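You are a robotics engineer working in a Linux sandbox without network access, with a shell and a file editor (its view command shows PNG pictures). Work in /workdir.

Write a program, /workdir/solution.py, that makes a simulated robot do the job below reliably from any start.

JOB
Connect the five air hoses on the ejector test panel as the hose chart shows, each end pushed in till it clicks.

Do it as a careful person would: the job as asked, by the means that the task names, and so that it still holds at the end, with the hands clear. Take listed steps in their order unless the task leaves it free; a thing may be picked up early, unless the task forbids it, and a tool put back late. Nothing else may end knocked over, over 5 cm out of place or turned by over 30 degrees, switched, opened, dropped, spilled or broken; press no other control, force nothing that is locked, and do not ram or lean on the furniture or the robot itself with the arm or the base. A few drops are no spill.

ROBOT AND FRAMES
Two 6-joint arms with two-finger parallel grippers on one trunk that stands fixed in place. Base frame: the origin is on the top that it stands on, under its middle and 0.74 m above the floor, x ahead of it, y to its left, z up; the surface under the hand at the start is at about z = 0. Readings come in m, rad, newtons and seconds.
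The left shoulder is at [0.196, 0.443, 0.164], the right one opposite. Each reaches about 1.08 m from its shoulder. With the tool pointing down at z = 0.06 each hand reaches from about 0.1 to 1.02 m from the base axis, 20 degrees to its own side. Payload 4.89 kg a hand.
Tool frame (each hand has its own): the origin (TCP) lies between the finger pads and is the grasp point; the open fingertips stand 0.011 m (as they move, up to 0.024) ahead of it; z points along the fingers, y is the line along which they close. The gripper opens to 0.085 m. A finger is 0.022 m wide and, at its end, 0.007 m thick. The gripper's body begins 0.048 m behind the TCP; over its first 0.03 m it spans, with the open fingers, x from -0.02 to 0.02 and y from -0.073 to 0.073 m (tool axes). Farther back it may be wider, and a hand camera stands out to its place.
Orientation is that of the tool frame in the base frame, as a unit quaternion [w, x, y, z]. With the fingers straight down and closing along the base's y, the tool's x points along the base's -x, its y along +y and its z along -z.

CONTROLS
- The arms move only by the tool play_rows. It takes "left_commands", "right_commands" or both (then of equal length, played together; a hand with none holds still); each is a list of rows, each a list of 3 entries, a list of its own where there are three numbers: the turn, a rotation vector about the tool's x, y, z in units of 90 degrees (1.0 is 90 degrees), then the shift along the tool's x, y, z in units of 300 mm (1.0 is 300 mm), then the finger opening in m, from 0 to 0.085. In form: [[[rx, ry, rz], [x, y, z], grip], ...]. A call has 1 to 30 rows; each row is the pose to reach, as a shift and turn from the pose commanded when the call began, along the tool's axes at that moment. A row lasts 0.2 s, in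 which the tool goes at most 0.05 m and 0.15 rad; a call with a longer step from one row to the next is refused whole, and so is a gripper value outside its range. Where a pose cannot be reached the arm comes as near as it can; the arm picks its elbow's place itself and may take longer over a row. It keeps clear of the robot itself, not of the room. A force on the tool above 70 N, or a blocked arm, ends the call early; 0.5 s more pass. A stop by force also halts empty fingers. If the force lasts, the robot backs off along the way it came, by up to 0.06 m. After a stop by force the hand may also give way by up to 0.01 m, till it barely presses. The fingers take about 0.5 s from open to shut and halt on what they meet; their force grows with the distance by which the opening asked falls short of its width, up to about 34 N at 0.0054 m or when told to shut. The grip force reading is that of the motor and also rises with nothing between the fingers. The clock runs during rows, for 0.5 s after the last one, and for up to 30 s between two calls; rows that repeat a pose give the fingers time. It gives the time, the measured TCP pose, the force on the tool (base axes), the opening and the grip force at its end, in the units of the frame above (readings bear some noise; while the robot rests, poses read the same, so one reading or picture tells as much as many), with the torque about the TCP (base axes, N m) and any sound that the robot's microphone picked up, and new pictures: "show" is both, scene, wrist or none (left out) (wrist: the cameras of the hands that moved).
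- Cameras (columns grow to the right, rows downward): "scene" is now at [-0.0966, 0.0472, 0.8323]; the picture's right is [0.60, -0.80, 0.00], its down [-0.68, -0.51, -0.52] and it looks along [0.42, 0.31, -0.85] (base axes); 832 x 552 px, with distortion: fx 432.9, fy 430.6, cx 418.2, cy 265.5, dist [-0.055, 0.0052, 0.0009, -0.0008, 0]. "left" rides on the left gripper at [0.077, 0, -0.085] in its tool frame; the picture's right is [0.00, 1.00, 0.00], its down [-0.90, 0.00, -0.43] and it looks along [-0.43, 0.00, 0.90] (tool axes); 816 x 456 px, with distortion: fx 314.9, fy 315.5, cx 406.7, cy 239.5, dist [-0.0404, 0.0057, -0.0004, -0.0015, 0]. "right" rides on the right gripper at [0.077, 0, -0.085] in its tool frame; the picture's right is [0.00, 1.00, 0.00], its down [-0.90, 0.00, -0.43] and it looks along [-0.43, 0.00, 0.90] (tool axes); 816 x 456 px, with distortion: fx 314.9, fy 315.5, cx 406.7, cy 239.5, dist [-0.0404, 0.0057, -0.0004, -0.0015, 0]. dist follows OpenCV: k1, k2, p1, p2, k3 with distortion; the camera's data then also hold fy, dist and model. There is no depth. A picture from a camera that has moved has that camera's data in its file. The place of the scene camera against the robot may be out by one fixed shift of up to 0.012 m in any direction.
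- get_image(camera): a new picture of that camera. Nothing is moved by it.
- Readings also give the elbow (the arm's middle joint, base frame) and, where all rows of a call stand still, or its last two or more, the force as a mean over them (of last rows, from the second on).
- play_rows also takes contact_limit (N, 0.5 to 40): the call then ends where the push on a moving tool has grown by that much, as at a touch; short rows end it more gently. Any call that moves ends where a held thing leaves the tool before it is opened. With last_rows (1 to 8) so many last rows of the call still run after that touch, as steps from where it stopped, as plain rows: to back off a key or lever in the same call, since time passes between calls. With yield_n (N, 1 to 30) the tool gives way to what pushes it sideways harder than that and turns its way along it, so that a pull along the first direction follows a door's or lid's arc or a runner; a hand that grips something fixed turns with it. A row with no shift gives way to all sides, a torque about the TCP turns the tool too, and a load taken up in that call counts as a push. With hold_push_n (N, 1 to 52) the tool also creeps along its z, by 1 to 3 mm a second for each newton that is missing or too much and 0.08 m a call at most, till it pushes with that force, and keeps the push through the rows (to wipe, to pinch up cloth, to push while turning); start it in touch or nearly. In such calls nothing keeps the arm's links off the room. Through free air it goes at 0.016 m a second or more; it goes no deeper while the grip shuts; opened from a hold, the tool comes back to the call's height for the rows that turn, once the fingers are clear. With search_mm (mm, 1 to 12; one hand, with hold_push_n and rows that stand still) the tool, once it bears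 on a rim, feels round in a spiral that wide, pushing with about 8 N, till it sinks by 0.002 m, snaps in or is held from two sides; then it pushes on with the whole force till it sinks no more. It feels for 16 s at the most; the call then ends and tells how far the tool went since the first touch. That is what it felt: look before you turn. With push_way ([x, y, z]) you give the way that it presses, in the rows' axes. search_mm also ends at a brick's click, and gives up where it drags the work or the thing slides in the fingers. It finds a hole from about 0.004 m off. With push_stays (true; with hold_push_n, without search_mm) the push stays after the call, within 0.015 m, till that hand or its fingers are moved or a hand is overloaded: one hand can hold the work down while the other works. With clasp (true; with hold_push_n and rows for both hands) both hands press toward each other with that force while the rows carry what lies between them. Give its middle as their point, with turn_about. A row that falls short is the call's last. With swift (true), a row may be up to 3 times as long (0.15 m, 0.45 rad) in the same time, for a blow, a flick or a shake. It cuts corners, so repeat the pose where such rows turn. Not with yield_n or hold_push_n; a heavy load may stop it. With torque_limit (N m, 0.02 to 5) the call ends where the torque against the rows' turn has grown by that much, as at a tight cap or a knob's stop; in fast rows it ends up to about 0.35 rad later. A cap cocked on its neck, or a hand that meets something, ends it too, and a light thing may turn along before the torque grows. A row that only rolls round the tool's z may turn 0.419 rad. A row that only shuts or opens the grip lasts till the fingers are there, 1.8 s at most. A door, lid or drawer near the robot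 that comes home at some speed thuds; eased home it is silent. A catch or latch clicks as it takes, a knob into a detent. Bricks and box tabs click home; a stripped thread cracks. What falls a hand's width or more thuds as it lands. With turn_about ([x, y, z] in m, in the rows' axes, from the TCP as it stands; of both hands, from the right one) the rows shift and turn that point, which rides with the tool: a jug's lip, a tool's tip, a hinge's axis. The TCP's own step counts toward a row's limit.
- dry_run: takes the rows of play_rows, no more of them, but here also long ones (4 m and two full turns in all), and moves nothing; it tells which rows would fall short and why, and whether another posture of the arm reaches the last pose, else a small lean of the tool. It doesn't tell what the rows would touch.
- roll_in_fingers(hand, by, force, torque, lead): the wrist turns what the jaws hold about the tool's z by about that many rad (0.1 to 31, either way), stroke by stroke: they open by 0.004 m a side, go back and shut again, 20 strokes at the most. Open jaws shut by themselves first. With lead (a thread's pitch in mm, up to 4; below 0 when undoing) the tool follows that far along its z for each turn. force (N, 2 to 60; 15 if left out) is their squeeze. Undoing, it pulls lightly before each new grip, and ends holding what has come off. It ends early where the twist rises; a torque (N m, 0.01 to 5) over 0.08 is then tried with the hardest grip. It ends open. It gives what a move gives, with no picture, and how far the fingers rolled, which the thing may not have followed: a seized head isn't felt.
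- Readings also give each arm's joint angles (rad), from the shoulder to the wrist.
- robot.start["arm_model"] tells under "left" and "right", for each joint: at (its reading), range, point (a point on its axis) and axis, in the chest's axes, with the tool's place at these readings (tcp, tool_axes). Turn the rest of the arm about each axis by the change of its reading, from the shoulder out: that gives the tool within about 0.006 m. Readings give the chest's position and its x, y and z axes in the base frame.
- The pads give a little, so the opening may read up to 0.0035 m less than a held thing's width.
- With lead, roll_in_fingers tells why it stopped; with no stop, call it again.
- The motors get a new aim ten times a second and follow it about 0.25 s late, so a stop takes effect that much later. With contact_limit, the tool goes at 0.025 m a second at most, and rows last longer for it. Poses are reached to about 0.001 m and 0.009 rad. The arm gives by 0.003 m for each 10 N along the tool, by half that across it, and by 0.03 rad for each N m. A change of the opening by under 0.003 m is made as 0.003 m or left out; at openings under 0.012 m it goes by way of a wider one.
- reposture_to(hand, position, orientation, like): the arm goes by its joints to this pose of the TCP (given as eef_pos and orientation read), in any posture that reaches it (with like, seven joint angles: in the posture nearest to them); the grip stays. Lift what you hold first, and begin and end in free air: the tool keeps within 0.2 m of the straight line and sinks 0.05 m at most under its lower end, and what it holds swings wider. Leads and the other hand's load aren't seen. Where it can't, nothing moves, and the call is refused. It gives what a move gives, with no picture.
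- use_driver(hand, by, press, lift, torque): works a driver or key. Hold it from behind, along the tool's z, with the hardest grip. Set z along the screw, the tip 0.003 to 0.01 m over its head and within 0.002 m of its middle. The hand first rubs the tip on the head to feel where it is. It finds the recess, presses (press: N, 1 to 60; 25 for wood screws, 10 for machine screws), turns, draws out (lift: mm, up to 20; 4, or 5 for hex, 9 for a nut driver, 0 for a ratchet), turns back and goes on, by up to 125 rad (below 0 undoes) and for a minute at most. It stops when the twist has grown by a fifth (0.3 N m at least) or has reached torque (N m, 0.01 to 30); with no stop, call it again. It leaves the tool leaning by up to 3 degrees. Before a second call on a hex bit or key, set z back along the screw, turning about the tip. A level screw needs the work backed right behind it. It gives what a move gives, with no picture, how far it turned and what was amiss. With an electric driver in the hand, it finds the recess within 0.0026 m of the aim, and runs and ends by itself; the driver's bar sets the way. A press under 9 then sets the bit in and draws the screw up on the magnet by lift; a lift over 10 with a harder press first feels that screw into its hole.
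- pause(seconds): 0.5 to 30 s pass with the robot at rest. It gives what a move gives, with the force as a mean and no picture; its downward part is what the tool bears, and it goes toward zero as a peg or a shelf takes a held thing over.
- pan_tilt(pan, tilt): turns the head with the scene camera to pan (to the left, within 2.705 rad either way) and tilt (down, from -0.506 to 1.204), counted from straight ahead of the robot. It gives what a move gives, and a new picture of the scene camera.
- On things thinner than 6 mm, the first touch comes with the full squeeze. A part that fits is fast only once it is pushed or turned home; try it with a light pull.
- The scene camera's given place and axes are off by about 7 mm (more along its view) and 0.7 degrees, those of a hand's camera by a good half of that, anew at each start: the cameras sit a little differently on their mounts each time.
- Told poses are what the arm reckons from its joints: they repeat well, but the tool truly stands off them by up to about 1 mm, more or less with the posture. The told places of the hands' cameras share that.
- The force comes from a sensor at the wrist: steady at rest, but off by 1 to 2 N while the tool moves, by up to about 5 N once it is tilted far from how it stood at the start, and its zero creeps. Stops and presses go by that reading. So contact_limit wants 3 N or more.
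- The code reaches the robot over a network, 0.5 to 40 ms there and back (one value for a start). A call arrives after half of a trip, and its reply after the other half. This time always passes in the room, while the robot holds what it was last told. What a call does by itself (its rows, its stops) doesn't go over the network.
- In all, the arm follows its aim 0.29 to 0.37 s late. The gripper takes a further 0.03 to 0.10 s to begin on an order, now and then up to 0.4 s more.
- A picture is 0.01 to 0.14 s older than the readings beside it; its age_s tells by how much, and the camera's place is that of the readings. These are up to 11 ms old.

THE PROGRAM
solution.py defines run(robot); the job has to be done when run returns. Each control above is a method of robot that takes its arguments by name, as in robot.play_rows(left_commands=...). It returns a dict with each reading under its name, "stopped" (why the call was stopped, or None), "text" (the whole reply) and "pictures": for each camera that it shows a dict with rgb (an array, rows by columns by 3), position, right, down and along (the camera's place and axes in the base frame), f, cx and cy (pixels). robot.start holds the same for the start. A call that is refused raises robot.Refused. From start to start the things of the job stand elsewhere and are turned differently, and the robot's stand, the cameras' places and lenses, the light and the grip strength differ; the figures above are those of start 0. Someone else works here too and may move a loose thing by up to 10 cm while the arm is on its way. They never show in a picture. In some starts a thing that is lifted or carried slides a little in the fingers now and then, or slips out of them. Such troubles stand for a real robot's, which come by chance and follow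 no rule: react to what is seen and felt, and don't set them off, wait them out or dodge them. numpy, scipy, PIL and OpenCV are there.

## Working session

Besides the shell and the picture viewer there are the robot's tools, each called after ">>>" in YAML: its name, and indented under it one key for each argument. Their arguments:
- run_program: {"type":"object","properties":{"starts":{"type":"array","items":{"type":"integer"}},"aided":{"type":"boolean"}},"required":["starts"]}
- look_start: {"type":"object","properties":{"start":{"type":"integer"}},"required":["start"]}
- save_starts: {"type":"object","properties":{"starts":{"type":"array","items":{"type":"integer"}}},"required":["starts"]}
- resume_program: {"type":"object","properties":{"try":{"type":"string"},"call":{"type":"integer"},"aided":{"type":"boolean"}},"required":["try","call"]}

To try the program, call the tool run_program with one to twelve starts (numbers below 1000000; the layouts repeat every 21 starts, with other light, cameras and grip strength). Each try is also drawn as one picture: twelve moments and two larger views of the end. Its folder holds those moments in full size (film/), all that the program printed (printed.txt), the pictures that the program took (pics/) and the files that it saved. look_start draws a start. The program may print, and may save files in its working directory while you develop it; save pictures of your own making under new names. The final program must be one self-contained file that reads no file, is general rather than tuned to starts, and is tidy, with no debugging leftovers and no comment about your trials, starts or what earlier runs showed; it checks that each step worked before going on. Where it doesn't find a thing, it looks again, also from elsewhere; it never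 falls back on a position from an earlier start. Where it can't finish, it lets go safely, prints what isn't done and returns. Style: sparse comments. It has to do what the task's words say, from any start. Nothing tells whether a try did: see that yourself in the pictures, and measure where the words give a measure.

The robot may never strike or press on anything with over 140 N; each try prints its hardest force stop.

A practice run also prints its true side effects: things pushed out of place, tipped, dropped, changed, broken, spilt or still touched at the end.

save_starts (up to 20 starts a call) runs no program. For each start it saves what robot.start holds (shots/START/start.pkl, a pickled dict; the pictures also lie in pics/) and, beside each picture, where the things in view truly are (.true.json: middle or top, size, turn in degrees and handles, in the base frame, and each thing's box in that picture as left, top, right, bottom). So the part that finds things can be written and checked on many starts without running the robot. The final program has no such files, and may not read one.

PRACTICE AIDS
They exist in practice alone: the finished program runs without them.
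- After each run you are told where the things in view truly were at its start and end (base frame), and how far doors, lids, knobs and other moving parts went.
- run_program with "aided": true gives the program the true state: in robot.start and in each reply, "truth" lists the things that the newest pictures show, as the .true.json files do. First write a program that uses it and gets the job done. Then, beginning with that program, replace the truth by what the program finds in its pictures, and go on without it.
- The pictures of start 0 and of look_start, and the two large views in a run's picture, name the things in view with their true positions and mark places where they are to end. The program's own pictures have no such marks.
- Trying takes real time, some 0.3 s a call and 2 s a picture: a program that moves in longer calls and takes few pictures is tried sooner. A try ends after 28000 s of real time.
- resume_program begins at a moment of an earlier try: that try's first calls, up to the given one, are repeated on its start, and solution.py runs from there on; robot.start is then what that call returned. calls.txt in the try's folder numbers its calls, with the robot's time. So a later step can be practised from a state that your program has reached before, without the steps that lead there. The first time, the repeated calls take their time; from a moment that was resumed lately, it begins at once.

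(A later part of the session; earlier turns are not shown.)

```bash
cd /workdir; cat src/a_geom.py src/b_arm.py
```

```text
"""Connects the five air hoses of the ejector test panel, with the left arm and its camera."""
import collections
import copy
import functools
import itertools

import cv2
import numpy as np
from scipy import ndimage
from scipy.optimize import least_squares
from scipy.sparse import coo_matrix
from scipy.sparse.csgraph import dijkstra
from scipy.spatial import cKDTree
from scipy.spatial.transform import Rotation

UP = np.array([0.0, 0.0, 1.0])

# The panel's frame lies on the table under port P, x toward the chart.
PORTS = {
    "P": (0.0, 0.0, 0.060), "AIR": (0.023, 0.085, 0.0645),
    "1A": (-0.05, 0.024, 0.060), "LEFT OUT": (-0.025, 0.135, 0.054),
    "2A": (-0.05, -0.024, 0.060), "RIGHT OUT": (-0.025, -0.135, 0.054),
    "1B": (-0.1, 0.024, 0.060), "LEFT BACK": (-0.095, 0.135, 0.054),
    "2B": (-0.1, -0.024, 0.060), "RIGHT BACK": (-0.095, -0.135, 0.054),
}

Hose = collections.namedtuple("Hose", "colour ports")
End = collections.namedtuple("End", "colour centre axis")

# Places along a hose end, from its middle toward its tip.
TIP, FRONT, CHAMFER, REAR, FERRULE = 0.018, 0.008, -0.016, -0.019, -0.025
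SLEEVE_R, HOSE_R, HOSE_LENGTH, HOME_DEPTH = 0.0065, 0.003, 0.22, 0.009


def dot(a, b):
    return (a * b).sum(-1)


def norm(v):
    return np.linalg.norm(v, axis=-1)


def unit(v):
    v = np.asarray(v, float)
    return v / np.maximum(norm(v), 1e-12)[..., None]


def across(v, axis):
    return unit(v - axis * dot(v, axis)[..., None])


def heading(angle):
    return np.stack([np.cos(angle), np.sin(angle), np.zeros_like(angle)], -1)


def azimuth(v):
    return np.arctan2(v[..., 1], v[..., 0])


def wrap(angle):
    return (angle + np.pi) % (2 * np.pi) - np.pi


def rotation(vector):
    return Rotation.from_rotvec(vector).as_matrix()


def turn_between(R0, R1):
    return Rotation.from_matrix(R0.T @ R1).as_rotvec()


def axes(x, z):
    return np.stack([x, np.cross(z, x), z], -1)


def chain(poses, step, turn):
    """Short steps through poses; the first pose is left out."""
    steps = []
    for (p0, R0), (p1, R1) in zip(poses, poses[1:]):
        d = turn_between(R0, R1)
        n = max(1, int(np.ceil(max(norm(p1 - p0) / step, norm(d) / turn))))
        steps += [(p0 + (p1 - p0) * k / n, R0 @ rotation(d * k / n)) for k in range(1, n + 1)]
    return steps


def to_segment(points, a, b):
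    d = b - a
    t = np.clip(dot(points - a, d) / np.maximum(dot(d, d), 1e-12), 0, 1)
    return norm(points - a - d * t[..., None])


# ---------------------------------------------------------------- the left arm

BASE = np.array([0.06, 0.42, 0.164])
UPPER_ARM, FOREARM, WRIST_SIDE, WRIST, HAND = 0.425, 0.392, 0.134, 0.1, 0.2421
JOINT_LOW = np.array([-2.2, -0.85, 0.3, -1.05, 0.35, -3.0])
JOINT_HIGH = np.array([1.25, 1.7, 2.8, 4.65, 2.8, 3.0])
CAMERA_AT = np.array([0.077, 0.0, -0.085])
CAMERA_LEAN = 0.445
FINGERTIP, FINGER_HALF = 0.024, 0.011


def links(q):
    q = np.asarray(q, float)
    out, side = heading(-q[..., 0]), heading(-q[..., 0] - np.pi / 2)

    def lean(a):
        return out * np.sin(a)[..., None] + UP * np.cos(a)[..., None]

    elbow = BASE + UPPER_ARM * lean(q[..., 1])
    wrist1 = elbow + FOREARM * lean(q[..., 1] + q[..., 2])
    pitch = q[..., 1] + q[..., 2] - q[..., 3]
    u = lean(pitch + np.pi / 2)
    z = side * np.cos(q[..., 4:5]) - lean(pitch) * np.sin(q[..., 4:5])
    x = np.cross(z, u) * np.sin(q[..., 5:6]) - u * np.cos(q[..., 5:6])
    wrist2 = wrist1 + WRIST_SIDE * side
    return {"side": side, "u": u, "elbow": elbow, "wrist1": wrist1, "wrist2": wrist2,
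            "p": wrist2 + WRIST * u + HAND * z, "R": axes(x, z)}


def forward(q):
    parts = links(q)
    return parts["p"], parts["R"]


def inverse(p, R):
    """Joint angles for poses; NaN where a pose is out of reach."""
    x, z = R[..., 0], R[..., 2]
    w = p - HAND * z - BASE
    reach = norm(w[..., :2])
    with np.errstate(invalid="ignore", divide="ignore"):
        yaw = azimuth(w) + np.arcsin(WRIST_SIDE / reach)
        out, side = heading(yaw), heading(yaw - np.pi / 2)
        pitch = np.arctan2(-dot(z, out), -z[..., 2])
        u = out * np.cos(pitch)[..., None] - UP * np.sin(pitch)[..., None]
        v = w - WRIST * u
        bend = np.arccos((dot(v, out) ** 2 + v[..., 2] ** 2 - UPPER_ARM ** 2 - FOREARM ** 2)
                         / (2 * UPPER_ARM * FOREARM))
        lift = np.arctan2(dot(v, out), v[..., 2]) - np.arctan2(
            FOREARM * np.sin(bend), UPPER_ARM + FOREARM * np.cos(bend))
        q = np.stack([-yaw, lift, bend, wrap(lift + bend - pitch - 1.8) + 1.8,
                      np.arccos(np.clip(dot(z, side), -1, 1)),
                      np.arctan2(dot(x, np.cross(z, u)), -dot(x, u))], -1)
        good = ((q > JOINT_LOW) & (q < JOINT_HIGH)).all(-1) & (reach > 0.175)
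    return np.where(good[..., None], q, np.nan)


def hand_balls(opening):
    """Balls (x, y, z, radius) that cover the hand; the first twelve are the pads."""
    h = opening / 2
    tip = FINGERTIP - 0.013 * (max(opening - 0.02, 0) / 0.065) ** 2
    balls = [(x, s * (h + 0.0035), tip - z, 0.0037)
             for z in (0.003, 0.017, 0.033) for s in (-1, 1) for x in (-0.008, 0.008)]
    for s in (-1, 1):
        balls += [(0, s * (h + 0.01), tip - 0.028, 0.01), (0, s * (h + 0.014), tip - 0.046, 0.015),
                  (0, s * (h / 2 + 0.034), -0.04, 0.016), (0, s * 0.052, -0.06, 0.017),
                  (0, s * 0.05, -0.08, 0.016), (0, s * 0.014, -0.045, 0.021), (0, s * 0.02, -0.075, 0.026)]
    balls += [(0, 0, z, 0.041) for z in (-0.11, -0.14, -0.17)]
    balls += [(0.083, 0, -0.096, 0.021), (0.058, 0, -0.115, 0.014),
              (-0.05, 0, -0.1, 0.021), (-0.05, 0, -0.117, 0.021)]
    return np.array(balls)


def body_balls(parts, opening):
    """Centres and radii of balls over the hand, then the wrist (nine), then the rest of the arm."""
    side, u, z, elbow = parts["side"], parts["u"], parts["R"][..., 2], parts["elbow"]
    rods = [(parts["p"] - 0.2 * z, parts["p"] - 0.262 * z, 0.046, 3),
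            (parts["wrist2"] - 0.025 * u, parts["wrist2"] + 0.06 * u, 0.046, 3),
            (parts["wrist1"] - 0.02 * side, parts["wrist1"] + 0.09 * side, 0.046, 3),
            (parts["wrist1"], elbow, 0.046, 7), (elbow, elbow + 0.15 * side, 0.066, 3)]
    hand = hand_balls(opening)
    arm = np.stack([a + (b - a) * t for a, b, _, n in rods for t in np.linspace(0, 1, n)], -2)
    return (np.concatenate([parts["p"][..., None, :] + hand[:, :3] @ parts["R"].swapaxes(-1, -2), arm], -2),
            np.r_[hand[:, 3], [r for _, _, r, n in rods for _ in range(n)]])


def to_upper_arm(points, parts):
    """Distance from the base, the shoulder and the upper arm."""
    side, elbow = parts["side"][..., None, :], parts["elbow"][..., None, :]
    return np.minimum(np.minimum(to_segment(points, BASE + 0.138 * side, elbow + 0.138 * side) - 0.052,
                                 to_segment(points, BASE, BASE + 0.15 * side) - 0.065),
                      to_segment(points, BASE * [1, 1, 0], BASE + 0.02 * UP) - 0.075)


# ---------------------------------------------------------------- the room

# Boxes in the panel's frame: x from, x to, y from, y to, top.
PANEL_BOXES = [
    (-0.156, 0.053, -0.179, 0.179, 0.009), (-0.135, 0.02, -0.048, 0.048, 0.047),
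    (-0.138, -0.01, 0.12, 0.15, 0.041), (-0.138, -0.01, -0.15, -0.12, 0.041),
    (-0.14, -0.125, 0.113, 0.157, 0.041), (-0.14, -0.125, -0.157, -0.113, 0.041),
    (0.003, 0.043, 0.065, 0.105, 0.052), (0.04, 0.075, 0.075, 0.095, 0.04),
]
TRAY_BOX = (-0.3, 0.08, -0.9, -0.495, 0.07)
LEFT_WALL, BACK_WALL = 0.396, 0.38
CHART_FOOT, CHART_HALF, CHART_TOP, CHART_LEAN, CHART_SCALE = 0.172, 0.23, 0.268, 0.6, 1.11


class Room:
    def __init__(self, origin, yaw=0.0):
        self.origin, self.yaw = np.asarray(origin, float), yaw
        self.R = rotation(UP * yaw)
        self.plugged = {}
        self.hoses = {}
        self.swing_limit = -np.pi

    def with_hose(self, points):
        """The same room, in which the shoulder may not swing into a hose that will lie along points."""
        first_joint = np.arange(JOINT_LOW[0], JOINT_HIGH[0], 0.02)
        gap = to_segment(points, BASE, BASE + 0.158 * heading(-first_joint[:, None] - np.pi / 2)).min(1)
        room = copy.copy(self)
        if gap.min() < 0.047:
            room.swing_limit = first_joint[gap < 0.066].max(initial=self.swing_limit)
        return room

    def without(self, hose):
        room = copy.copy(self)
        room.plugged = {port: colour for port, colour in self.plugged.items() if port not in hose.ports}
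        room.hoses = {other: points for other, points in self.hoses.items() if other != hose}
        return room

    def place(self, local):
        return self.origin + np.asarray(local) @ self.R.T

    def local(self, points):
        return (points - self.origin) @ self.R

    def port(self, name):
        return self.place(PORTS[name])

    def to_panel(self, points, plugs=True):
        v = self.local(points)
        x, y, z = v[..., 0], v[..., 1], v[..., 2]
        best = np.full(x.shape, 1.0)
        for x0, x1, y0, y1, top in PANEL_BOXES + [TRAY_BOX]:
            dx, dy = np.maximum(x0 - x, x - x1), np.maximum(y0 - y, y - y1)
            best = np.minimum(best, outside(dx, dy, z - top))
        for name, (px, py, top) in PORTS.items():
            r = np.hypot(x - px, y - py)
            best = np.minimum(best, outside(r - 0.0085, z - top))
            if plugs and name in self.plugged:
                best = np.minimum(best, outside(r - SLEEVE_R, z - top - 0.034))
        return best

    def to_walls(self, points):
        v = self.local(points)
        x, y, z = v[..., 0], v[..., 1], v[..., 2]
        face = (CHART_FOOT - x) * np.cos(CHART_LEAN) + z * np.sin(CHART_LEAN)
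        chart = np.maximum(outside(face, np.abs(y) - CHART_HALF), z - CHART_TOP)
        mast = outside(np.hypot(points[..., 0] + 0.02, points[..., 1]) - 0.11, points[..., 2] - 0.95)
        return np.minimum.reduce([chart, mast, LEFT_WALL - y, BACK_WALL - x])

    def clearance(self, q, opening):
        """Room to spare, beyond each part's margin, for each row of joint angles."""
        q = np.asarray(q, float)
        result = np.full(q.shape[:-1], -1.0)
        valid = ~np.isnan(q).any(-1)
        if not valid.any():
            return result
        parts = links(q[valid])
        centres, radii = body_balls(parts, opening)
        n = len(hand_balls(opening))
        margin = np.r_[np.full(12, 0.001), np.full(n - 12, 0.003), np.full(len(radii) - n, 0.01)]
        table = centres[..., 2] - self.origin[2] - radii
        table[:, :12] = np.where(table[:, :12] > 0.0008, 0.05, table[:, :12])
        spare = np.minimum(np.minimum(self.to_panel(centres), self.to_walls(centres) - 0.003) - radii, table)
        own = to_upper_arm(centres[:, :n + 9], parts) - radii[:n + 9]
        fore = to_segment(centres[:, :n], parts["elbow"][:, None], parts["wrist1"][:, None]) - 0.045 - radii[:n]
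        result[valid] = np.minimum.reduce([(spare - margin).min(1), own.min(1) - 0.022, fore.min(1) - 0.012,
                                           0.16 * (q[valid][:, 0] - self.swing_limit)])
        return result

    def to_hoses(self, points, hoses=None):
        cloud = np.concatenate([np.full((1, 3), 9.0), *(self.hoses.values() if hoses is None else hoses)])
        return np.minimum(cKDTree(cloud).query(points, distance_upper_bound=0.1)[0], 0.1) - HOSE_R

    def brushing(self, q, opening, hoses=None, shoulder=True):
        """How far the arm would come into the margin around the hoses."""
        parts = links(np.nan_to_num(q))
        centres, radii = body_balls(parts, opening)
        depth = (radii[:-10] + 0.004 - self.to_hoses(centres[..., :-10, :], hoses)).max(-1)
        return np.maximum(depth, self.shouldering(np.nan_to_num(q)[..., 0], hoses) if shoulder else 0)

    def shouldering(self, first_joint, hoses=None):
        return np.maximum(0.038 - 0.5 * self.to_hoses(BASE + 0.15 * heading(-first_joint - np.pi / 2), hoses), 0)

    def route(self, start, goal, opening, floor=0.0):
        """A free path in joint space, with the TCP above floor; None if there is none."""
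        slack = min(0.0, *self.clearance(np.array([start, goal]), opening)) - 1e-4
        low = min(floor, forward(start)[0][2], forward(goal)[0][2]) - 0.01

        def free(a, b):
            q = np.linspace(a, b, int(np.abs(b - a).max() / 0.04) + 2)
            return (forward(q)[0][:, 2].min() >= low and self.clearance(q, opening).min() >= slack
                    and self.brushing(q, opening, shoulder=False).max() <= touch)

        touch = self.brushing(np.array([start, goal]), opening, shoulder=False).max() + 0.002
        if free(start, goal):
            return [start, goal]
        random = np.random.default_rng(0)
        for spread in np.linspace(0.1, 0.9, 300):
            vias = [start + (goal - start) * t + random.normal(0, spread, 6) * [0.6, 0.6, 0.6, 1, 0.6, 0.6]
                    for t in ([0.5] if random.random() < 0.5 else [0.2, 0.8])]
            path = [start] + [np.clip(v, JOINT_LOW, JOINT_HIGH) for v in vias] + [goal]
            if all(free(a, b) for a, b in zip(path, path[1:])):
                return path
        return None


def outside(*gaps):
    """Signed distance from a body, given the signed gaps to its perpendicular faces."""
    return np.sqrt(sum(np.maximum(g, 0) ** 2 for g in gaps)) + np.minimum(np.maximum.reduce(gaps), 0)


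def camera_pose(eye, target, away, above=0.0):
    """The tool pose whose camera looks from eye at target, with the fingers toward away."""
    along = unit(np.asarray(target, float) - eye)
    down = across(np.asarray(away, float), along)
    c, s = np.cos(CAMERA_LEAN - above), np.sin(CAMERA_LEAN - above)
    R = axes(-along * s - down * c, along * c - down * s)
    return eye - R @ CAMERA_AT, R


# ---------------------------------------------------------------- moving

class Arm:
    def __init__(self, robot, room):
        self.robot, self.room = robot, room
        self.reply = robot.start
        self.aim = self.pose
        self.grip = min(self.width, 0.085)
        self.mount = np.zeros(6)
        self.heard, self.trail = set(), []

    @property
    def pose(self):
        w, x, y, z = self.reply["left_orientation"]
        return np.array(self.reply["left_eef_pos"]), Rotation.from_quat([x, y, z, w]).as_matrix()

    @property
    def joints(self):
        return np.delete(self.reply["left_joint angles"], 2)

    @property
    def width(self):
        return self.reply["left_grip_width"]

    @property
    def force(self):
        return np.array(self.reply.get("left_mean force", self.reply["left_contact_force"]))

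    def listen(self, reply):
        self.reply = reply
        self.heard |= {sound for text in reply["text"].split("\n") if text.startswith("heard")
                       for sound in ("snap", "pop") if sound in text}

    def play(self, poses, grip=None, hold=0, loaded=False, **options):
        """Runs through poses; False if the arm was stopped or fell short."""
        if grip is not None:
            self.grip = grip
        poses = chain([self.aim] + (poses or [self.aim]), 0.048, 0.145)
        poses += poses[-1:] * hold
        for first in range(0, len(poses), 30):
            part = poses[first:first + 30]
            p0, R0 = self.aim
            rows = [[(turn_between(R0, R) / (np.pi / 2)).tolist(), (R0.T @ (p - p0) / 0.3).tolist(), self.grip]
                    for p, R in part]
            self.listen(self.robot.play_rows(left_commands=rows, **options))
            self.aim = part[-1]
            p, R = self.pose
            astray = norm(p - self.aim[0]) > 0.004 or norm(turn_between(R, self.aim[1])) > 0.025
            if self.reply["stopped"] or (astray and not loaded):
                self.aim = self.pose
                self.trail += part[:np.argmin([norm(at - p) + 0.1 * norm(turn_between(turned, R)) for at, turned in part])]
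                return False
            self.trail += part
        return True

    def follow(self, poses, limit, carry_on=lambda: True):
        """Like play, but gently and in short calls, with a check after each."""
        path = chain([self.aim] + poses, 0.03, 0.13)
        return all(self.play(path[k:k + 6], contact_limit=limit) and carry_on() for k in range(0, len(path), 6))

    def move(self, p, R=None, step=0.03, turn=0.1, **options):
        return self.play(chain([self.aim, (p, self.aim[1] if R is None else R)], step, turn), **options)

    def settle(self, p, R):
        """Takes out what is left between the aim and the reached pose."""
        for _ in range(2):
            at, turned = self.pose
            if norm(at - p) < 0.0005 and norm(turn_between(turned, R)) < 0.007:
                break
            self.aim = self.pose
            self.move(p, R, hold=2)

    def travel(self, p, R, floor=0.0, speed=1.0, grip=None, hold=1):
        """Goes to a pose by a free path."""
        goal = inverse(p, R)
        for _ in range(3):
            opening = max(self.width, self.grip if grip is None else grip) if self.grip else self.width
            path = None if np.isnan(goal).any() else self.room.route(self.joints, goal, opening, floor)
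            if path is None:
                return False
            q = np.concatenate([np.linspace(a, b, 200) for a, b in zip(path, path[1:])])
            at, turned = forward(q)
            cost = np.maximum.reduce([
                norm(np.diff(at, axis=0)) / 0.042, np.abs(np.diff(q, axis=0)).max(1) / 0.14,
                Rotation.from_matrix(turned[:-1].swapaxes(1, 2) @ turned[1:]).magnitude() / 0.125]) / speed
            total = np.r_[0, np.cumsum(cost)]
            picks = np.searchsorted(total, np.linspace(0, total[-1], int(total[-1]) + 2)[1:-1])
            if self.play([(at[i], turned[i]) for i in picks] + [(p, R)], grip=grip, hold=hold):
                return True
        return False

    def look(self):
        return View(self.robot.get_image(camera="left")["pictures"]["left"], self.mount, self.pose, self.width)
```

```bash
cd /workdir; cat src/c_view.py src/d_find.py
```

```text
# ---------------------------------------------------------------- pictures

class View:
    def __init__(self, picture, mount, pose, opening):
        self.rgb, self.pose, self.opening = picture["rgb"], pose, opening
        self.told = (np.array(picture["position"], float), Rotation.from_matrix(
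            np.array([picture["right"], picture["down"], picture["along"]], float).T).as_matrix())
        self.f = picture["f"]
        self.K = np.array([[self.f, 0, picture["cx"]], [0, picture["fy"], picture["cy"]], [0, 0, 1.0]])
        self.dist = np.array(picture["dist"], float)
        self.gray = cv2.GaussianBlur(self.rgb.astype(np.float32).mean(2), (0, 0), 0.6)
        self.masks = {}
        self.remount(mount)

    def remount(self, mount):
        p, R = self.told
        self.eye, self.R = p + R @ mount[:3], R @ rotation(mount[3:6])

    def depth(self, points):
        return (points - self.eye) @ self.R[:, 2]

    def project(self, points):
        c = (points - self.eye) @ self.R
        z = np.maximum(c[..., 2], 1e-3)
        x, y = np.clip(c[..., 0] / z, -2, 2), np.clip(c[..., 1] / z, -2, 2)
        k1, k2, p1, p2, k3 = self.dist
        r2 = x * x + y * y
        radial = 1 + r2 * (k1 + r2 * (k2 + r2 * k3))
        u = x * radial + 2 * p1 * x * y + p2 * (r2 + 2 * x * x)
        v = y * radial + 2 * p2 * x * y + p1 * (r2 + 2 * y * y)
        return np.stack([self.K[0, 0] * u + self.K[0, 2], self.K[1, 1] * v + self.K[1, 2]], -1)

    def rays(self, pixels):
        flat = cv2.undistortPointsIter(np.asarray(pixels, float).reshape(-1, 1, 2), self.K, self.dist,
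                                       None, None, (cv2.TERM_CRITERIA_COUNT, 20, 0)).reshape(-1, 2)
        return unit(np.c_[flat, np.ones(len(flat))] @ self.R.T)

    def hand(self):
        """The pixels that the hand covers."""
        p, R = self.pose
        balls = hand_balls(self.opening)
        shell = (balls[:, None, :3] + (1.15 * balls[:, None, 3:] + 0.001) * directions(40)) @ R.T + p
        covered = np.zeros(self.gray.shape, np.uint8)
        for side, first in ((-1, 12), (1, 19)):
            pad = list(np.flatnonzero(balls[:12, 1] * side > 0))
            for group in (pad, pad[2:] + [first, first + 1], [first + 1, first + 2, first + 3]):
                outline = cv2.convexHull(self.project(shell[group].reshape(-1, 3)).astype(np.int32))
                cv2.fillConvexPoly(covered, outline, 1)
        return covered > 0

    def balanced(self):
        rgb = cv2.GaussianBlur(self.rgb.astype(np.float32), (0, 0), 0.6)
        lit = rgb[::4, ::4][self.gray[::4, ::4] > 0.8 * np.median(self.gray)] + 1
        return cv2.split(rgb / np.median(lit / lit.mean(1, keepdims=True), 0))

    def stain(self, colour):
        """A picture that is bright where this colour is."""
        r, g, b = self.balanced
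        return (r + g) / 2 - b if colour == "yellow" else b - r if colour == "blue" else -self.gray

    def mask(self, colour):
        if colour not in self.masks:
            if colour == "black":
                matt = cv2.morphologyEx(self.gray, cv2.MORPH_OPEN, np.ones((3, 3)))
                around = cv2.morphologyEx(matt, cv2.MORPH_CLOSE, np.ones((55, 55)))
                found = (matt < 0.52 * np.minimum(around, 170)) & ~self.mask("blue") & ~self.mask("yellow")
            else:
                found = self.stain(colour) > (2 * self.gray + 20) * (0.15 if colour == "yellow" else 0.23)
            gloss = np.ones((5, 5) if colour == "black" else (3, 3))
            found = cv2.morphologyEx((found & ~self.hand).astype(np.uint8), cv2.MORPH_CLOSE, gloss)
            self.masks[colour] = found > 0
        return self.masks[colour]

    def shows(self, colour, points):
        """1 where points have the colour, 0 where they have not, NaN where they are out of sight."""
        u, v = np.moveaxis(np.rint(self.project(points)).astype(int), -1, 0)
        rows, columns = self.gray.shape
        inside = (u >= 0) & (u < columns) & (v >= 0) & (v < rows) & (self.depth(points) > 0.02)
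        u, v = u * inside, v * inside
        return np.where(inside & ~self.hand[v, u], self.mask(colour)[v, u], np.nan)


def sample(image, pixels, beyond=np.nan):
    return ndimage.map_coordinates(image, [pixels[..., 1], pixels[..., 0]], order=1, cval=beyond)


def circle(radius, n=16):
    return radius * heading(np.arange(n) * 2 * np.pi / n)


def directions(n):
    z = (2 * np.arange(n) + 1) / n - 1
    return heading(np.arange(n) * 2.39996) * np.sqrt(1 - z * z)[:, None] + UP * z[:, None]


def port_contrast(view, centres):
    """How much each place looks like a dark bore in a bright ring."""
    ring = sample(view.gray, view.project(centres[..., None, :] + circle(0.0055, 8)), 0.0)
    bore = sample(view.gray, view.project(centres[..., None, :] + circle(0.0012, 3)), 255.0)
    low = np.sort(ring, -1)[..., 1]
    return np.clip((low - bore.mean(-1)) / (low + 20), 0, 0.4) / 0.4


def find_panel(view):
    """The room whose ports match the picture best, or None."""
    xs, ys = np.arange(0.12, 0.56, 0.001), np.arange(0.14, 0.72, 0.001)
    grid = np.stack(np.meshgrid(xs, ys, [0.0], indexing="ij"), -1)[:, :, 0]
    layers = {top: ndimage.gaussian_filter(ndimage.maximum_filter(port_contrast(view, grid + UP * top), 4), 1)
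              for top in {p[2] for p in PORTS.values()}}
    best = (0.0, None)
    for yaw in np.arange(-0.3, 0.301, 0.0125):
        total = sum(ndimage.shift(layers[p[2]], -np.round((rotation(UP * yaw) @ p)[:2] / 0.001), order=0)
                    for p in PORTS.values())
        i, j = np.unravel_index(total.argmax(), total.shape)
        if total[i, j] > best[0]:
            best = (total[i, j], Room(grid[i, j], yaw))
    return best[1] if best[0] > 5 else None


def find_bore(view, centre, reach):
    """The pixel of the bore within reach of centre, or None."""
    offsets = np.arange(-reach, reach + 1e-6, 0.0005)
    near = centre + np.stack(np.meshgrid(offsets, offsets, [0.0]), -1).reshape(-1, 3)
    contrast = port_contrast(view, near)
    if contrast.max() < 0.6:
        return None
    centre = near[contrast > 0.9 * contrast.max()].mean(0)
    radii, spokes = np.arange(0.001, 0.0056, 0.0001), circle(1.0, 24)
    for _ in range(3):
        profile = sample(view.gray, view.project(centre + spokes[:, None] * radii[:, None]))
        if np.isnan(profile).any():
            return None
        dark, bright = profile[:, :4].mean(), profile[:, -8:].mean(1, keepdims=True)
        edge = radii[0] + 0.0001 * np.clip(2.5 - 4 * (profile - dark) / np.maximum(bright - dark, 1), 0, 1).sum(1)
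        shift = 2 * (spokes * edge[:, None]).mean(0)
        centre = centre + shift
    return view.project(centre) if np.std(edge - spokes @ shift) < 0.0003 else None


def calibrate(views, room):
    """Fits the camera's mount and the panel's place to the ports in all views."""
    x = np.r_[np.zeros(6), room.origin, room.yaw]
    for reach in (0.009, 0.003):
        seen = [(view, name, find_bore(view, room.port(name), reach)) for view in views for name in PORTS]
        seen = [s for s in seen if s[2] is not None]
        if len(seen) < 20:
            return None

        def misfit(x):
            trial = Room(x[6:9], x[9])
            for view in views:
                view.remount(x[:6])
            errors = [view.project(trial.port(name)) - pixel for view, name, pixel in seen]
            return np.r_[np.concatenate(errors), x[:3] / 0.02, x[3:6] / 0.03]

        x = least_squares(misfit, x, loss="soft_l1", f_scale=0.4, x_scale=0.001).x
        error, room = np.median(np.abs(misfit(x))), Room(x[6:9], x[9])
    return (x[:6], room) if error < 0.8 else None


def read_chart(view, room):
    """The hoses that the chart draws on its plan of the panel, or None."""
    def on_chart(plan):
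        slope = np.array([[np.sin(CHART_LEAN), 0, np.cos(CHART_LEAN)], [0, 1, 0]])
        return view.project(room.place([CHART_FOOT, 0, 0] + plan @ slope))

    ink = np.minimum(cv2.morphologyEx(view.gray, cv2.MORPH_BLACKHAT, np.ones((5, 5))), 20)
    spots = CHART_SCALE * np.array(list(PORTS.values()))[:, :2]
    shifts = np.stack(np.meshgrid(np.arange(0.17, 0.24, 0.001), np.arange(-0.04, 0.04, 0.001)), -1).reshape(-1, 2)
    rings = [sample(ink, on_chart(shifts[:, None, None] + spots[:, None] + circle(r, 16)[:, :2]), 0.0).mean((1, 2))
             for r in (0.0175, 0.021)]
    spots = dict(zip(PORTS, spots + shifts[(rings[0] - rings[1]).argmax()]))
    tints = {colour: view.stain(colour) / (view.gray + 20) for colour in ("yellow", "blue")}
    tints["black"] = -0.3 * np.log(view.gray + 20) - 0.3 * np.abs(tints["blue"])
    lines = []
    for ports, (colour, tint) in itertools.product(itertools.combinations(PORTS, 2), tints.items()):
        a, b = spots[ports[0]], spots[ports[1]]
        way = unit(b - a)
        points = np.linspace(a + 0.022 * way, b - 0.022 * way, 30)[:, None]
        pixels = on_chart(points + np.outer([-0.009, 0.009, -0.002, 0, 0.002], way[::-1] * [1, -1]))
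        values = sample(tint, pixels)[(sample(view.hand.astype(np.float32), pixels) == 0).all(1)]
        if len(values) > 12:
            lines.append((np.percentile(values[:, 2:].max(1) - values[:, :2].max(1), 15), Hose(colour, ports)))
    hoses = []
    for strength, hose in sorted(lines, reverse=True):
        if strength > 0.12 and not any(set(hose.ports) & set(other.ports) for other in hoses):
            hoses.append(hose)
    return hoses if 2 * len(hoses) == len(PORTS) else None


# ---------------------------------------------------------------- finding hoses

MIDDLE = (FRONT + REAR) / 2
PATCH = np.stack(np.meshgrid(*[np.arange(-0.036, 0.0361, 0.0015)] * 2), -1).reshape(-1, 2)
PATCH = PATCH[norm(PATCH) < 0.036]


def square_to(axis):
    u = across(np.eye(3)[np.abs(axis).argmin()], axis)
    return np.array([u, np.cross(axis, u)])


def blobs(view, colour):
    """Rays to the thick spots of a colour, with the depth that each would have as a sleeve."""
    thickness = cv2.distanceTransform(view.mask(colour).astype(np.uint8), cv2.DIST_L2, 5)
    peaks = np.argwhere((thickness >= ndimage.maximum_filter(thickness, 9)) & (thickness > 3.8) & (thickness < 30))
    taken, found = np.zeros(thickness.shape, bool), []
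    for v, u in sorted(peaks, key=lambda at: -thickness[at[0], at[1]]):
        if taken[v, u]:
            continue
        size = thickness[v, u]
        top, left = max(v - int(3.5 * size), 0), max(u - int(3.5 * size), 0)
        window = np.s_[top:v + int(3.5 * size) + 1, left:u + int(3.5 * size) + 1]
        labels = ndimage.label(thickness[window] > 0.72 * size, np.ones((3, 3)))[0]
        core = labels == labels[v - top, u - left]
        taken[window] |= core
        if core.sum() < 3 * size * size:
            row, column = ndimage.center_of_mass(core)
            found.append((view.rays([left + column, top + row])[0], view.f * SLEEVE_R / size))
    return found


@functools.cache
def stencils():
    """Parts of PATCH (sleeve, hose, around, ahead) for sleeves at 48 turns and 10 slants."""
    turn, slant = np.divmod(np.arange(480), 10)
    way = heading(turn * np.pi / 24)[:, :2]
    along, aside = way @ PATCH.T, (way[:, ::-1] * [1, -1]) @ PATCH.T
    short, steep = np.cos(slant * np.pi / 18)[:, None], np.sin(slant * np.pi / 18)[:, None]

    def rod(start, stop, radius):
        bulge = steep * np.sqrt(np.maximum(radius ** 2 - aside ** 2, 0))
        return ((np.abs(aside) < radius) & (along > (start - MIDDLE) * short - bulge)
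                & (along < (stop - MIDDLE) * short + bulge))

    body = rod(REAR - 0.002, FRONT + 0.002, 0.0082)
    return np.array([rod(REAR + 0.002, FRONT - 0.001, 0.0056), rod(FERRULE - 0.012, FERRULE - 0.002, 0.0025),
                     rod(REAR - 0.005, TIP + 0.003, 0.0125) & ~body & ~rod(-0.06, REAR, 0.0055),
                     rod(FRONT, TIP + 0.012, 0.003) & ~body], np.float32)


def likeness(view, colour, middle, trial_axes):
    """For each axis, how much the picture looks like a sleeve there; NaN if it is out of sight."""
    ray = unit(middle - view.eye)
    plane, parts = square_to(ray), stencils()
    shown = view.shows(colour, middle + PATCH @ plane).astype(np.float32)
    seen = parts @ np.isfinite(shown).astype(np.float32)
    score = np.array([0.8, 0.2, -1.2, -0.2]) @ (parts @ np.nan_to_num(shown) / np.maximum(seen, 3))
    score[seen[0] < 0.6 * parts[0].sum(1)] = np.nan
    turn = np.rint(azimuth(trial_axes @ plane.T) * 24 / np.pi) % 48
    slant = np.rint(np.arcsin(np.minimum(np.abs(trial_axes @ ray), 1)) * 18 / np.pi)
    return score[(10 * turn + slant).astype(int)]


def outline(view, centre, axis):
    """Points of a sleeve (along, across, across) on its outline in the picture, with their normals."""
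    ring = circle(1.0, 32)[:, :2]
    body = np.concatenate([np.c_[np.full(32, s), ring * r] for s, r in (
        (FRONT, SLEEVE_R - 0.0006), (FRONT - 0.0006, SLEEVE_R), (CHAMFER, SLEEVE_R), (REAR, 0.0048))])
    frame = np.vstack([axis, square_to(axis)])
    pixels = view.project(centre + body @ frame)
    hull = cv2.convexHull(pixels.astype(np.float32), returnPoints=False)[:, 0]
    edges = np.roll(pixels[hull], -1, 0) - pixels[hull]
    run = np.r_[0, np.cumsum(norm(edges))]
    spots = np.arange(0, run[-1], max(run[-1] / 70, 1.0))
    k = np.searchsorted(run, spots, "right") - 1
    t = ((spots - run[k]) / norm(edges)[k])[:, None]
    points = body[hull[k]] * (1 - t) + body[np.roll(hull, -1)[k]] * t
    normals = unit(edges[k][:, ::-1] * [1, -1])
    at = view.project(centre + points @ frame)
    normals *= np.sign(dot(normals, at - pixels.mean(0)))[:, None]
    scale = view.f / view.depth(centre)
    tip, front, rear, tail = view.project(centre + np.outer([TIP, FRONT, REAR, FERRULE - 0.01], axis))
    clear = (to_segment(at, tip, front) > 0.0034 * scale) & (to_segment(at, rear, tail) > 0.005 * scale)
    return points[clear] @ frame, normals[clear]


def fit_end(views, end):
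    """Fits a sleeve's outline to the pictures; also gives the share of it that each one confirms."""
    centre, axis = end.centre, end.axis
    stains = [view.stain(end.colour) for view in views]
    for reach in (0.003, 0.002, 0.0015, 0.001, 0.001):
        tilts, slopes, errors, weights, owners = square_to(axis), [], [], [], []
        for index, (view, stain) in enumerate(zip(views, stains)):
            points, normals = outline(view, centre, axis)
            seen = ~np.isnan(view.shows(end.colour, centre + points))
            points, normals = points[seen], normals[seen]
            pixels, scale = view.project(centre + points), view.f / view.depth(centre)
            steps = np.linspace(-1, 1, 31) * max(reach * scale, 2.0)
            probes = pixels[:, None] + normals[:, None] * steps[:, None]
            drop = np.nan_to_num(sample(stain, probes - 0.6 * normals[:, None])
                                 - sample(stain, probes + 0.6 * normals[:, None]))
            peak = drop.max(1, initial=0)
            top = np.maximum(drop - 0.75 * peak[:, None], 0) + 1e-9
            moves = [np.broadcast_to(e, points.shape) for e in np.eye(3)] + [np.cross(t, points) for t in tilts]
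            shifts = [dot(view.project(centre + points + 1e-4 * m) - pixels, normals) / 1e-4 for m in moves]
            slopes.append(np.stack(shifts + [np.full(len(points), k == index) for k in range(len(views))], -1))
            errors.append(top @ steps / top.sum(1))
            weights.append(np.clip(peak / 8 - 0.5, 0, 1))
            owners.append(np.full(len(points), index))
        J, e, w, owners = (np.concatenate(v) for v in (slopes, errors, weights, owners))
        # The unknowns: a shift, a tilt, and how far each picture's blur swells the outline.
        prior = np.diag(np.r_[np.full(3, 1e5), np.full(2, 10.0), np.full(len(views), 1.0)])
        x = np.zeros(len(prior))
        for softness in (3.0, 1.5, 0.8, 0.5, 0.5):
            robust = w / (1 + ((e - J @ x) / softness) ** 2) ** 2
            x = np.linalg.solve((J.T * robust) @ J + prior, (J.T * robust) @ e)
        centre, axis = centre + x[:3], rotation(x[3:5] @ tilts) @ axis
    agrees = (np.abs(e - J @ x) < 0.6) & (w > 0.5) & (np.abs(x[5 + owners]) < 1.3)
    return End(end.colour, centre, axis), [agrees[owners == i].sum() / max((owners == i).sum(), 25)
                                           for i in range(len(views))]


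def judge(views, end):
    middle = end.centre + MIDDLE * end.axis
    return np.array([likeness(view, end.colour, middle, end.axis[None])[0] for view in views])


def has_metal(view, end):
    """Whether the ferrule or the stem shows bright beside a black sleeve."""
    def gray(places):
        points = end.centre + np.outer(places, end.axis)[:, None] + circle(0.0015, 5)[:, :2] @ square_to(end.axis)
        return sample(view.gray, view.project(points), 0.0)

    dark = np.median(gray(np.linspace(CHAMFER, FRONT, 9)))
    return max(gray([-0.021, -0.023]).max(), gray([0.012, 0.015]).max()) > 1.5 * dark + 35


def guess_sleeves(views, colour, room):
    """Places, best first, where a thick spot in one view meets the same colour in the others."""
    guesses, disc = [], PATCH[norm(PATCH) < 0.0065]
    for view in views:
        for ray, depth in blobs(view, colour):
            points = view.eye + np.outer(np.arange(0.65 * depth, 1.7 * depth, 0.002) / (ray @ view.R[:, 2]), ray)
            possible = ((points[:, 2] > 0.001) & (points[:, 2] < 0.25) & (room.to_panel(points, plugs=False) > 0.002)
                        & (room.to_walls(points) > -0.03) & (norm((points - BASE)[:, :2]) > 0.075))
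            support = np.zeros(len(points))
            for other in views:
                toward = unit(points[len(points) // 2] - other.eye)
                if toward @ ray < 0.99 and possible.any():
                    support += np.nan_to_num(other.shows(colour, points[:, None] + disc @ square_to(toward))).mean(1)
            smooth = ndimage.gaussian_filter1d(support, 1.5) * possible
            peaks = np.flatnonzero((smooth >= ndimage.maximum_filter1d(smooth, 15)) & (support > 0.65) & possible)
            guesses += [(smooth[k], points[k]) for k in peaks]
    return [place for _, place in sorted(guesses, key=lambda guess: -guess[0])]


def find_ends(views, colour, room):
    """The hose ends that at least two of the views show."""
    trial_axes, tried, ends = directions(400), [], []
    for middle in guess_sleeves(views, colour, room):
        if any(norm(middle - e.centre) < 0.016 for e in ends) or any(norm(middle - m) < 0.003 for m in tried):
            continue
        tried.append(middle)
        scores = np.array([likeness(view, colour, middle, trial_axes) for view in views])
        best = np.maximum(np.nan_to_num(scores) - 0.25, 0).sum(0).argmax()
        witnesses = [view for view, score in zip(views, scores[:, best]) if score > 0.35]
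        if len(witnesses) < 2:
            continue
        end, shares = fit_end(witnesses, End(colour, middle - MIDDLE * trial_axes[best], trial_axes[best]))
        scores = judge(views, end)
        flipped = End(colour, end.centre + 2 * MIDDLE * end.axis, -end.axis)
        if np.nansum(judge(witnesses, flipped)) > np.nansum(judge(witnesses, end)):
            end, shares = fit_end(witnesses, flipped)
            scores = judge(views, end)
        if (sorted(shares)[-2] > 0.65 and (scores > 0.6).sum() >= max(2, (scores < 0.2).sum())
                and all(norm(end.centre - e.centre) > 0.011 for e in ends)
                and room.to_panel(end.centre, plugs=False) > 0.004
                and (colour != "black" or sum(has_metal(view, end) for view in witnesses) >= 2)):
            ends.append(end)
    return ends


def arch(one, other, n=24):
    """The line that a hose would take between two ends."""
    a, b = one.centre + FERRULE * one.axis, other.centre + FERRULE * other.axis
    t = np.linspace(0, 1, 200)[:, None]
    for pull in np.arange(0.03, 0.2, 0.005):
        curve = ((1 - t) ** 3 * a + 3 * t * (1 - t) ** 2 * (a - pull * one.axis)
                 + 3 * t * t * (1 - t) * (b - pull * other.axis) + t ** 3 * b)
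        run = np.r_[0, np.cumsum(norm(np.diff(curve, axis=0)))]
        if run[-1] > HOSE_LENGTH:
            break
    return curve[np.searchsorted(run, np.linspace(0, 0.999 * run[-1], n))]


def trace(views, root, room):
    """Follows a hose from one end; gives its line, its other end and the share that the pictures confirm."""
    masks = [view.mask(root.colour) for view in views]
    fields = [ndimage.gaussian_filter(ndimage.distance_transform_edt(mask) - ndimage.distance_transform_edt(~mask), 0.7)
              for mask in masks]

    def strays(points, radius):
        inside = np.array([np.where(np.isnan(view.shows(root.colour, points)), np.nan,
                                    sample(field, view.project(points)) * view.depth(points) / view.f)
                           for view, field in zip(views, fields)])
        return np.where(inside > radius + 0.005, np.nan, np.clip(radius - inside, 0, 0.005))

    bends = np.vstack([0 * UP, 0.13 * directions(14), 0.3 * directions(22), 0.55 * directions(22)])
    radii = [HOSE_R] * 24 + [0.004, SLEEVE_R, 0.004]
    lines, ways, costs = (root.centre + FERRULE * root.axis)[None, None], -root.axis[None], np.zeros(1)
    for radius in radii:
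        turned = unit(ways[:, None] + bends)
        points = lines[:, -1:] + HOSE_LENGTH / 24 * turned
        stiffness, weight = (60, 1) if radius == HOSE_R else (200, 2)
        total = costs[:, None] + stiffness * (1 - dot(turned, ways[:, None])) + weight * (
            np.nan_to_num(strays(points, radius), nan=0.0024) ** 2 / 0.0022 ** 2).sum(0)
        total += 3 * (np.minimum(points[..., 2], room.to_panel(points, plugs=False)) < 0)
        order = np.argsort(total, axis=None)[:6000]
        cells = np.rint(np.c_[points.reshape(-1, 3)[order] / 0.002, turned.reshape(-1, 3)[order] / 0.25])
        keep = order[np.sort(np.unique(cells, axis=0, return_index=True)[1])[:500]]
        parent, bend = np.divmod(keep, len(bends))
        lines = np.concatenate([lines[parent], points[parent, bend][:, None]], 1)
        ways, costs = turned[parent, bend], total[parent, bend]
    best = lines[0]
    axis = unit(best[-1] - best[-4])
    confirmed = (strays(best[1:], np.array(radii)) < 0.003).sum(0) >= 2
    fine = np.stack([np.interp(np.linspace(0, 24, 73), np.arange(25), v) for v in best[:25].T], -1)
    return fine, End(root.colour, best[-4] - FERRULE * axis, axis), confirmed.mean()


def lying_hoses(views, room):
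    """Points of the table that hoses cover."""
    grid = np.stack(np.meshgrid(np.arange(-0.38, 0.36, 0.002), np.arange(-0.49, 0.4, 0.002), [0.004]), -1)
    points = room.place(grid.reshape(-1, 3))
    points = points[(room.to_panel(points) > 0) & (room.to_walls(points) > 0)]
    covered = np.zeros(len(points), bool)
    for colour in ("yellow", "blue", "black"):
        shown = np.array([view.shows(colour, points) for view in views])
        covered |= (shown == 1).sum(0) >= np.maximum(2, 2 * (shown == 0).sum(0) + 1)
    return points[covered]
```

```bash
cd /workdir; cat dev/hooks.py; cat dev/lg.sh dev/sum.sh dev/ed.py dev/v.py; ls runs
```

```text
# ---- dev hooks
import pickle, time, traceback
np.set_printoptions(precision=4, suppress=True, linewidth=200)
DEV = {'n': 0, 'truth': [], 'calls': 0, 't': 0.0}
def fmt(x):
    if isinstance(x, (float, np.floating)): return f'{x:.4f}'
    if isinstance(x, (list, tuple)): return '(' + ', '.join(fmt(v) for v in x) + ')'
    return str(x)
def log(*a):
    with open('log.txt', 'a') as f: print(f"[{DEV['calls']} {DEV['t']:.0f}s p{DEV['n']}]", *[fmt(x) for x in a], file=f)
_listen = Arm.listen
def listen(self, reply):
    DEV['calls'] += 1; DEV['t'] = reply['time_s']
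    _listen(self, reply)
    keys = ('time_s', 'left_', 'right_', 'chest', 'head', 'left joints', 'right joints')
    odd = [l for l in reply['text'].split('\n') if l.strip() and not l.startswith(keys)]
    odd = [l for l in odd if not l.startswith('stopped')]
    if odd or reply['stopped']: log('      !!', str(reply['stopped'])[:45], odd, self.pose[0], 'F', self.force, 'M', np.array(reply['left_moment']))
    if DEV.get('scene') and self.grip == 0 and 'push' not in [f.name for f in traceback.extract_stack()]:
        pic = self.robot.get_image(camera='scene')['pictures']['scene']['rgb']
        cv2.imwrite(f"s_{DEV['calls']:03d}.png", pic[:, :, ::-1])
        pic = self.robot.get_image(camera='left')['pictures']['left']['rgb']
        cv2.imwrite(f"w_{DEV['calls']:03d}.png", pic[:, :, ::-1])
        log('      at', self.pose[0], 'F', self.force, 'M', np.array(reply['left_moment']), 'q', np.degrees(self.joints).round())
Arm.listen = listen
def look(self):
    r = self.robot.get_image(camera='left')
    DEV['n'] += 1; DEV['calls'] += 1
    pic = dict(r['pictures']['left'])
    DEV['truth'] = [t for t in r.get('truth') or [] if t['name'].endswith('hose end')] + DEV['truth'][:0]
    DEV.setdefault('recent', []).append(DEV['truth'])
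    small = dict(pic); small['rgb'] = cv2.imencode('.png', pic['rgb'])[1]
    pickle.dump(dict(pic=small, pose=self.pose, width=self.width, truth=r.get('truth'), mount=self.mount, origin=self.room.origin, yaw=self.room.yaw,
                     limit=self.room.swing_limit, plugged=dict(self.room.plugged), latched=set(DEV["job"].latched), hoses={tuple(k): v for k, v in self.room.hoses.items()}, joints=self.joints, hold=tuple(DEV['job'].hold or ())), open(f"v_{DEV['n']:03d}.pkl", 'wb'))
    return View(pic, self.mount, self.pose, self.width)
Arm.look = look
_init = Job.__init__
def init(self, robot):
    _init(self, robot); DEV['job'] = self
Job.__init__ = init
def truths(colour, n=3):
    return [t for ts in DEV.get('recent', [])[::-1][:n] for t in ts if t['name'].startswith(colour)]
def versus(end):
    ts = [t for t in truths(end.colour) if norm(np.array(t['centre']) - end.centre) < 0.03]
    if not ts: return 'no truth'
    t = ts[0]
    return f"err {np.round(1000 * (end.centre - t['centre']), 1)} yaw {np.degrees(azimuth(end.axis)):.0f}/{t.get('yaw')} tilt {np.degrees(np.arccos(-end.axis[2])):.1f}/{t.get('tilt')}"
def true_flop(job, colour, way):
    c = job.held(colour).centre
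    out = []
    for t in truths(colour, 1):
        d = np.array(t['centre']) - c
        if 0.03 < norm(d) < 0.26: out.append(f"true flop {np.degrees(wrap(azimuth(d) - way - np.pi)):.0f} reach {norm(d[:2]):.3f} dz {d[2]:.3f}")
    return out
#!/bin/bash
# lg.sh RUN from to  (call numbers)
awk -v a=${2:-0} -v b=${3:-99999} '{n=substr($1,2)+0; if(n>=a&&n<=b) print}' /workdir/runs/$1/log.txt | grep -vE "${4:-push|   held|sight|found|rise|peck 0.0000 0.0000|refine|fitted}" | sed -e 's/(stopped in row.*)//' -e 's/the force on the tool changed by as much as was asked; the commanded pose now lies on the row.s line, as far along as the tool got/FORCE/' | cut -c1-${5:-210}
#!/bin/bash
# summary of runs
for d in /workdir/runs/$1*; do echo "== $d"; grep -E "SETBACK|DONE|Error|!!|shoulder|wiggle|peck" $d/log.txt | grep -v "None (heard: snap)" | grep -v "peck 0.0000 0.0000" | cut -c1-${2:-200} | head -${3:-30}; done
class F:
    def __init__(s,n): s.p='/workdir/src/'+n; s.t=open(s.p).read()
    def sub(s,a,b):
        assert s.t.count(a)==1,(s.t.count(a),a)
        s.t=s.t.replace(a,b); return s
    def span(s,a,b,new):
        i=s.t.index(a); j=s.t.index(b,i); s.t=s.t[:i]+new+s.t[j:]; return s
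    def __enter__(s): return s
    def __exit__(s,e,*a):
        if e is None: open(s.p,'w').write(s.t)
from data import *
g=lib('src/[a-e]_*.py')
run=sys.argv[1]; ims=[]
for n in sys.argv[2:]:
    v=load(g,run,int(n)); im=v.rgb.copy(); cv2.putText(im,n,(5,20),0,0.7,(255,0,255),2); ims.append(im)
sheet(ims,cols=2 if len(ims)<7 else 3,scale=1 if len(ims)<7 else 0.7)
003_start0
004_start0
005_start0
006_start0
007_start0
008_start0
009_start0
010_start0
010_start1
010_start2
011_start10
011_start11
011_start3
011_start4
011_start5
011_start6
011_start7
011_start8
011_start9
012_start12
012_start13
012_start14
012_start15
012_start16
012_start17
012_start18
012_start19
012_start20
013_start0
014_start0
014_start1
014_start2
014_start3
015_start0
015_start1
015_start2
015_start3
016_start0
016_start1
016_start2
016_start3
017_start15
017_start20
017_start4
017_start5
017_start6
017_start7
017_start8
017_start9
018_start20
019_start20
020_start4
021_start12
021_start14
021_start15
021_start20
021_start5
021_start7
022_start5
023_start10
023_start12
023_start15
023_start20
023_start5
023_start7
024_start10
```

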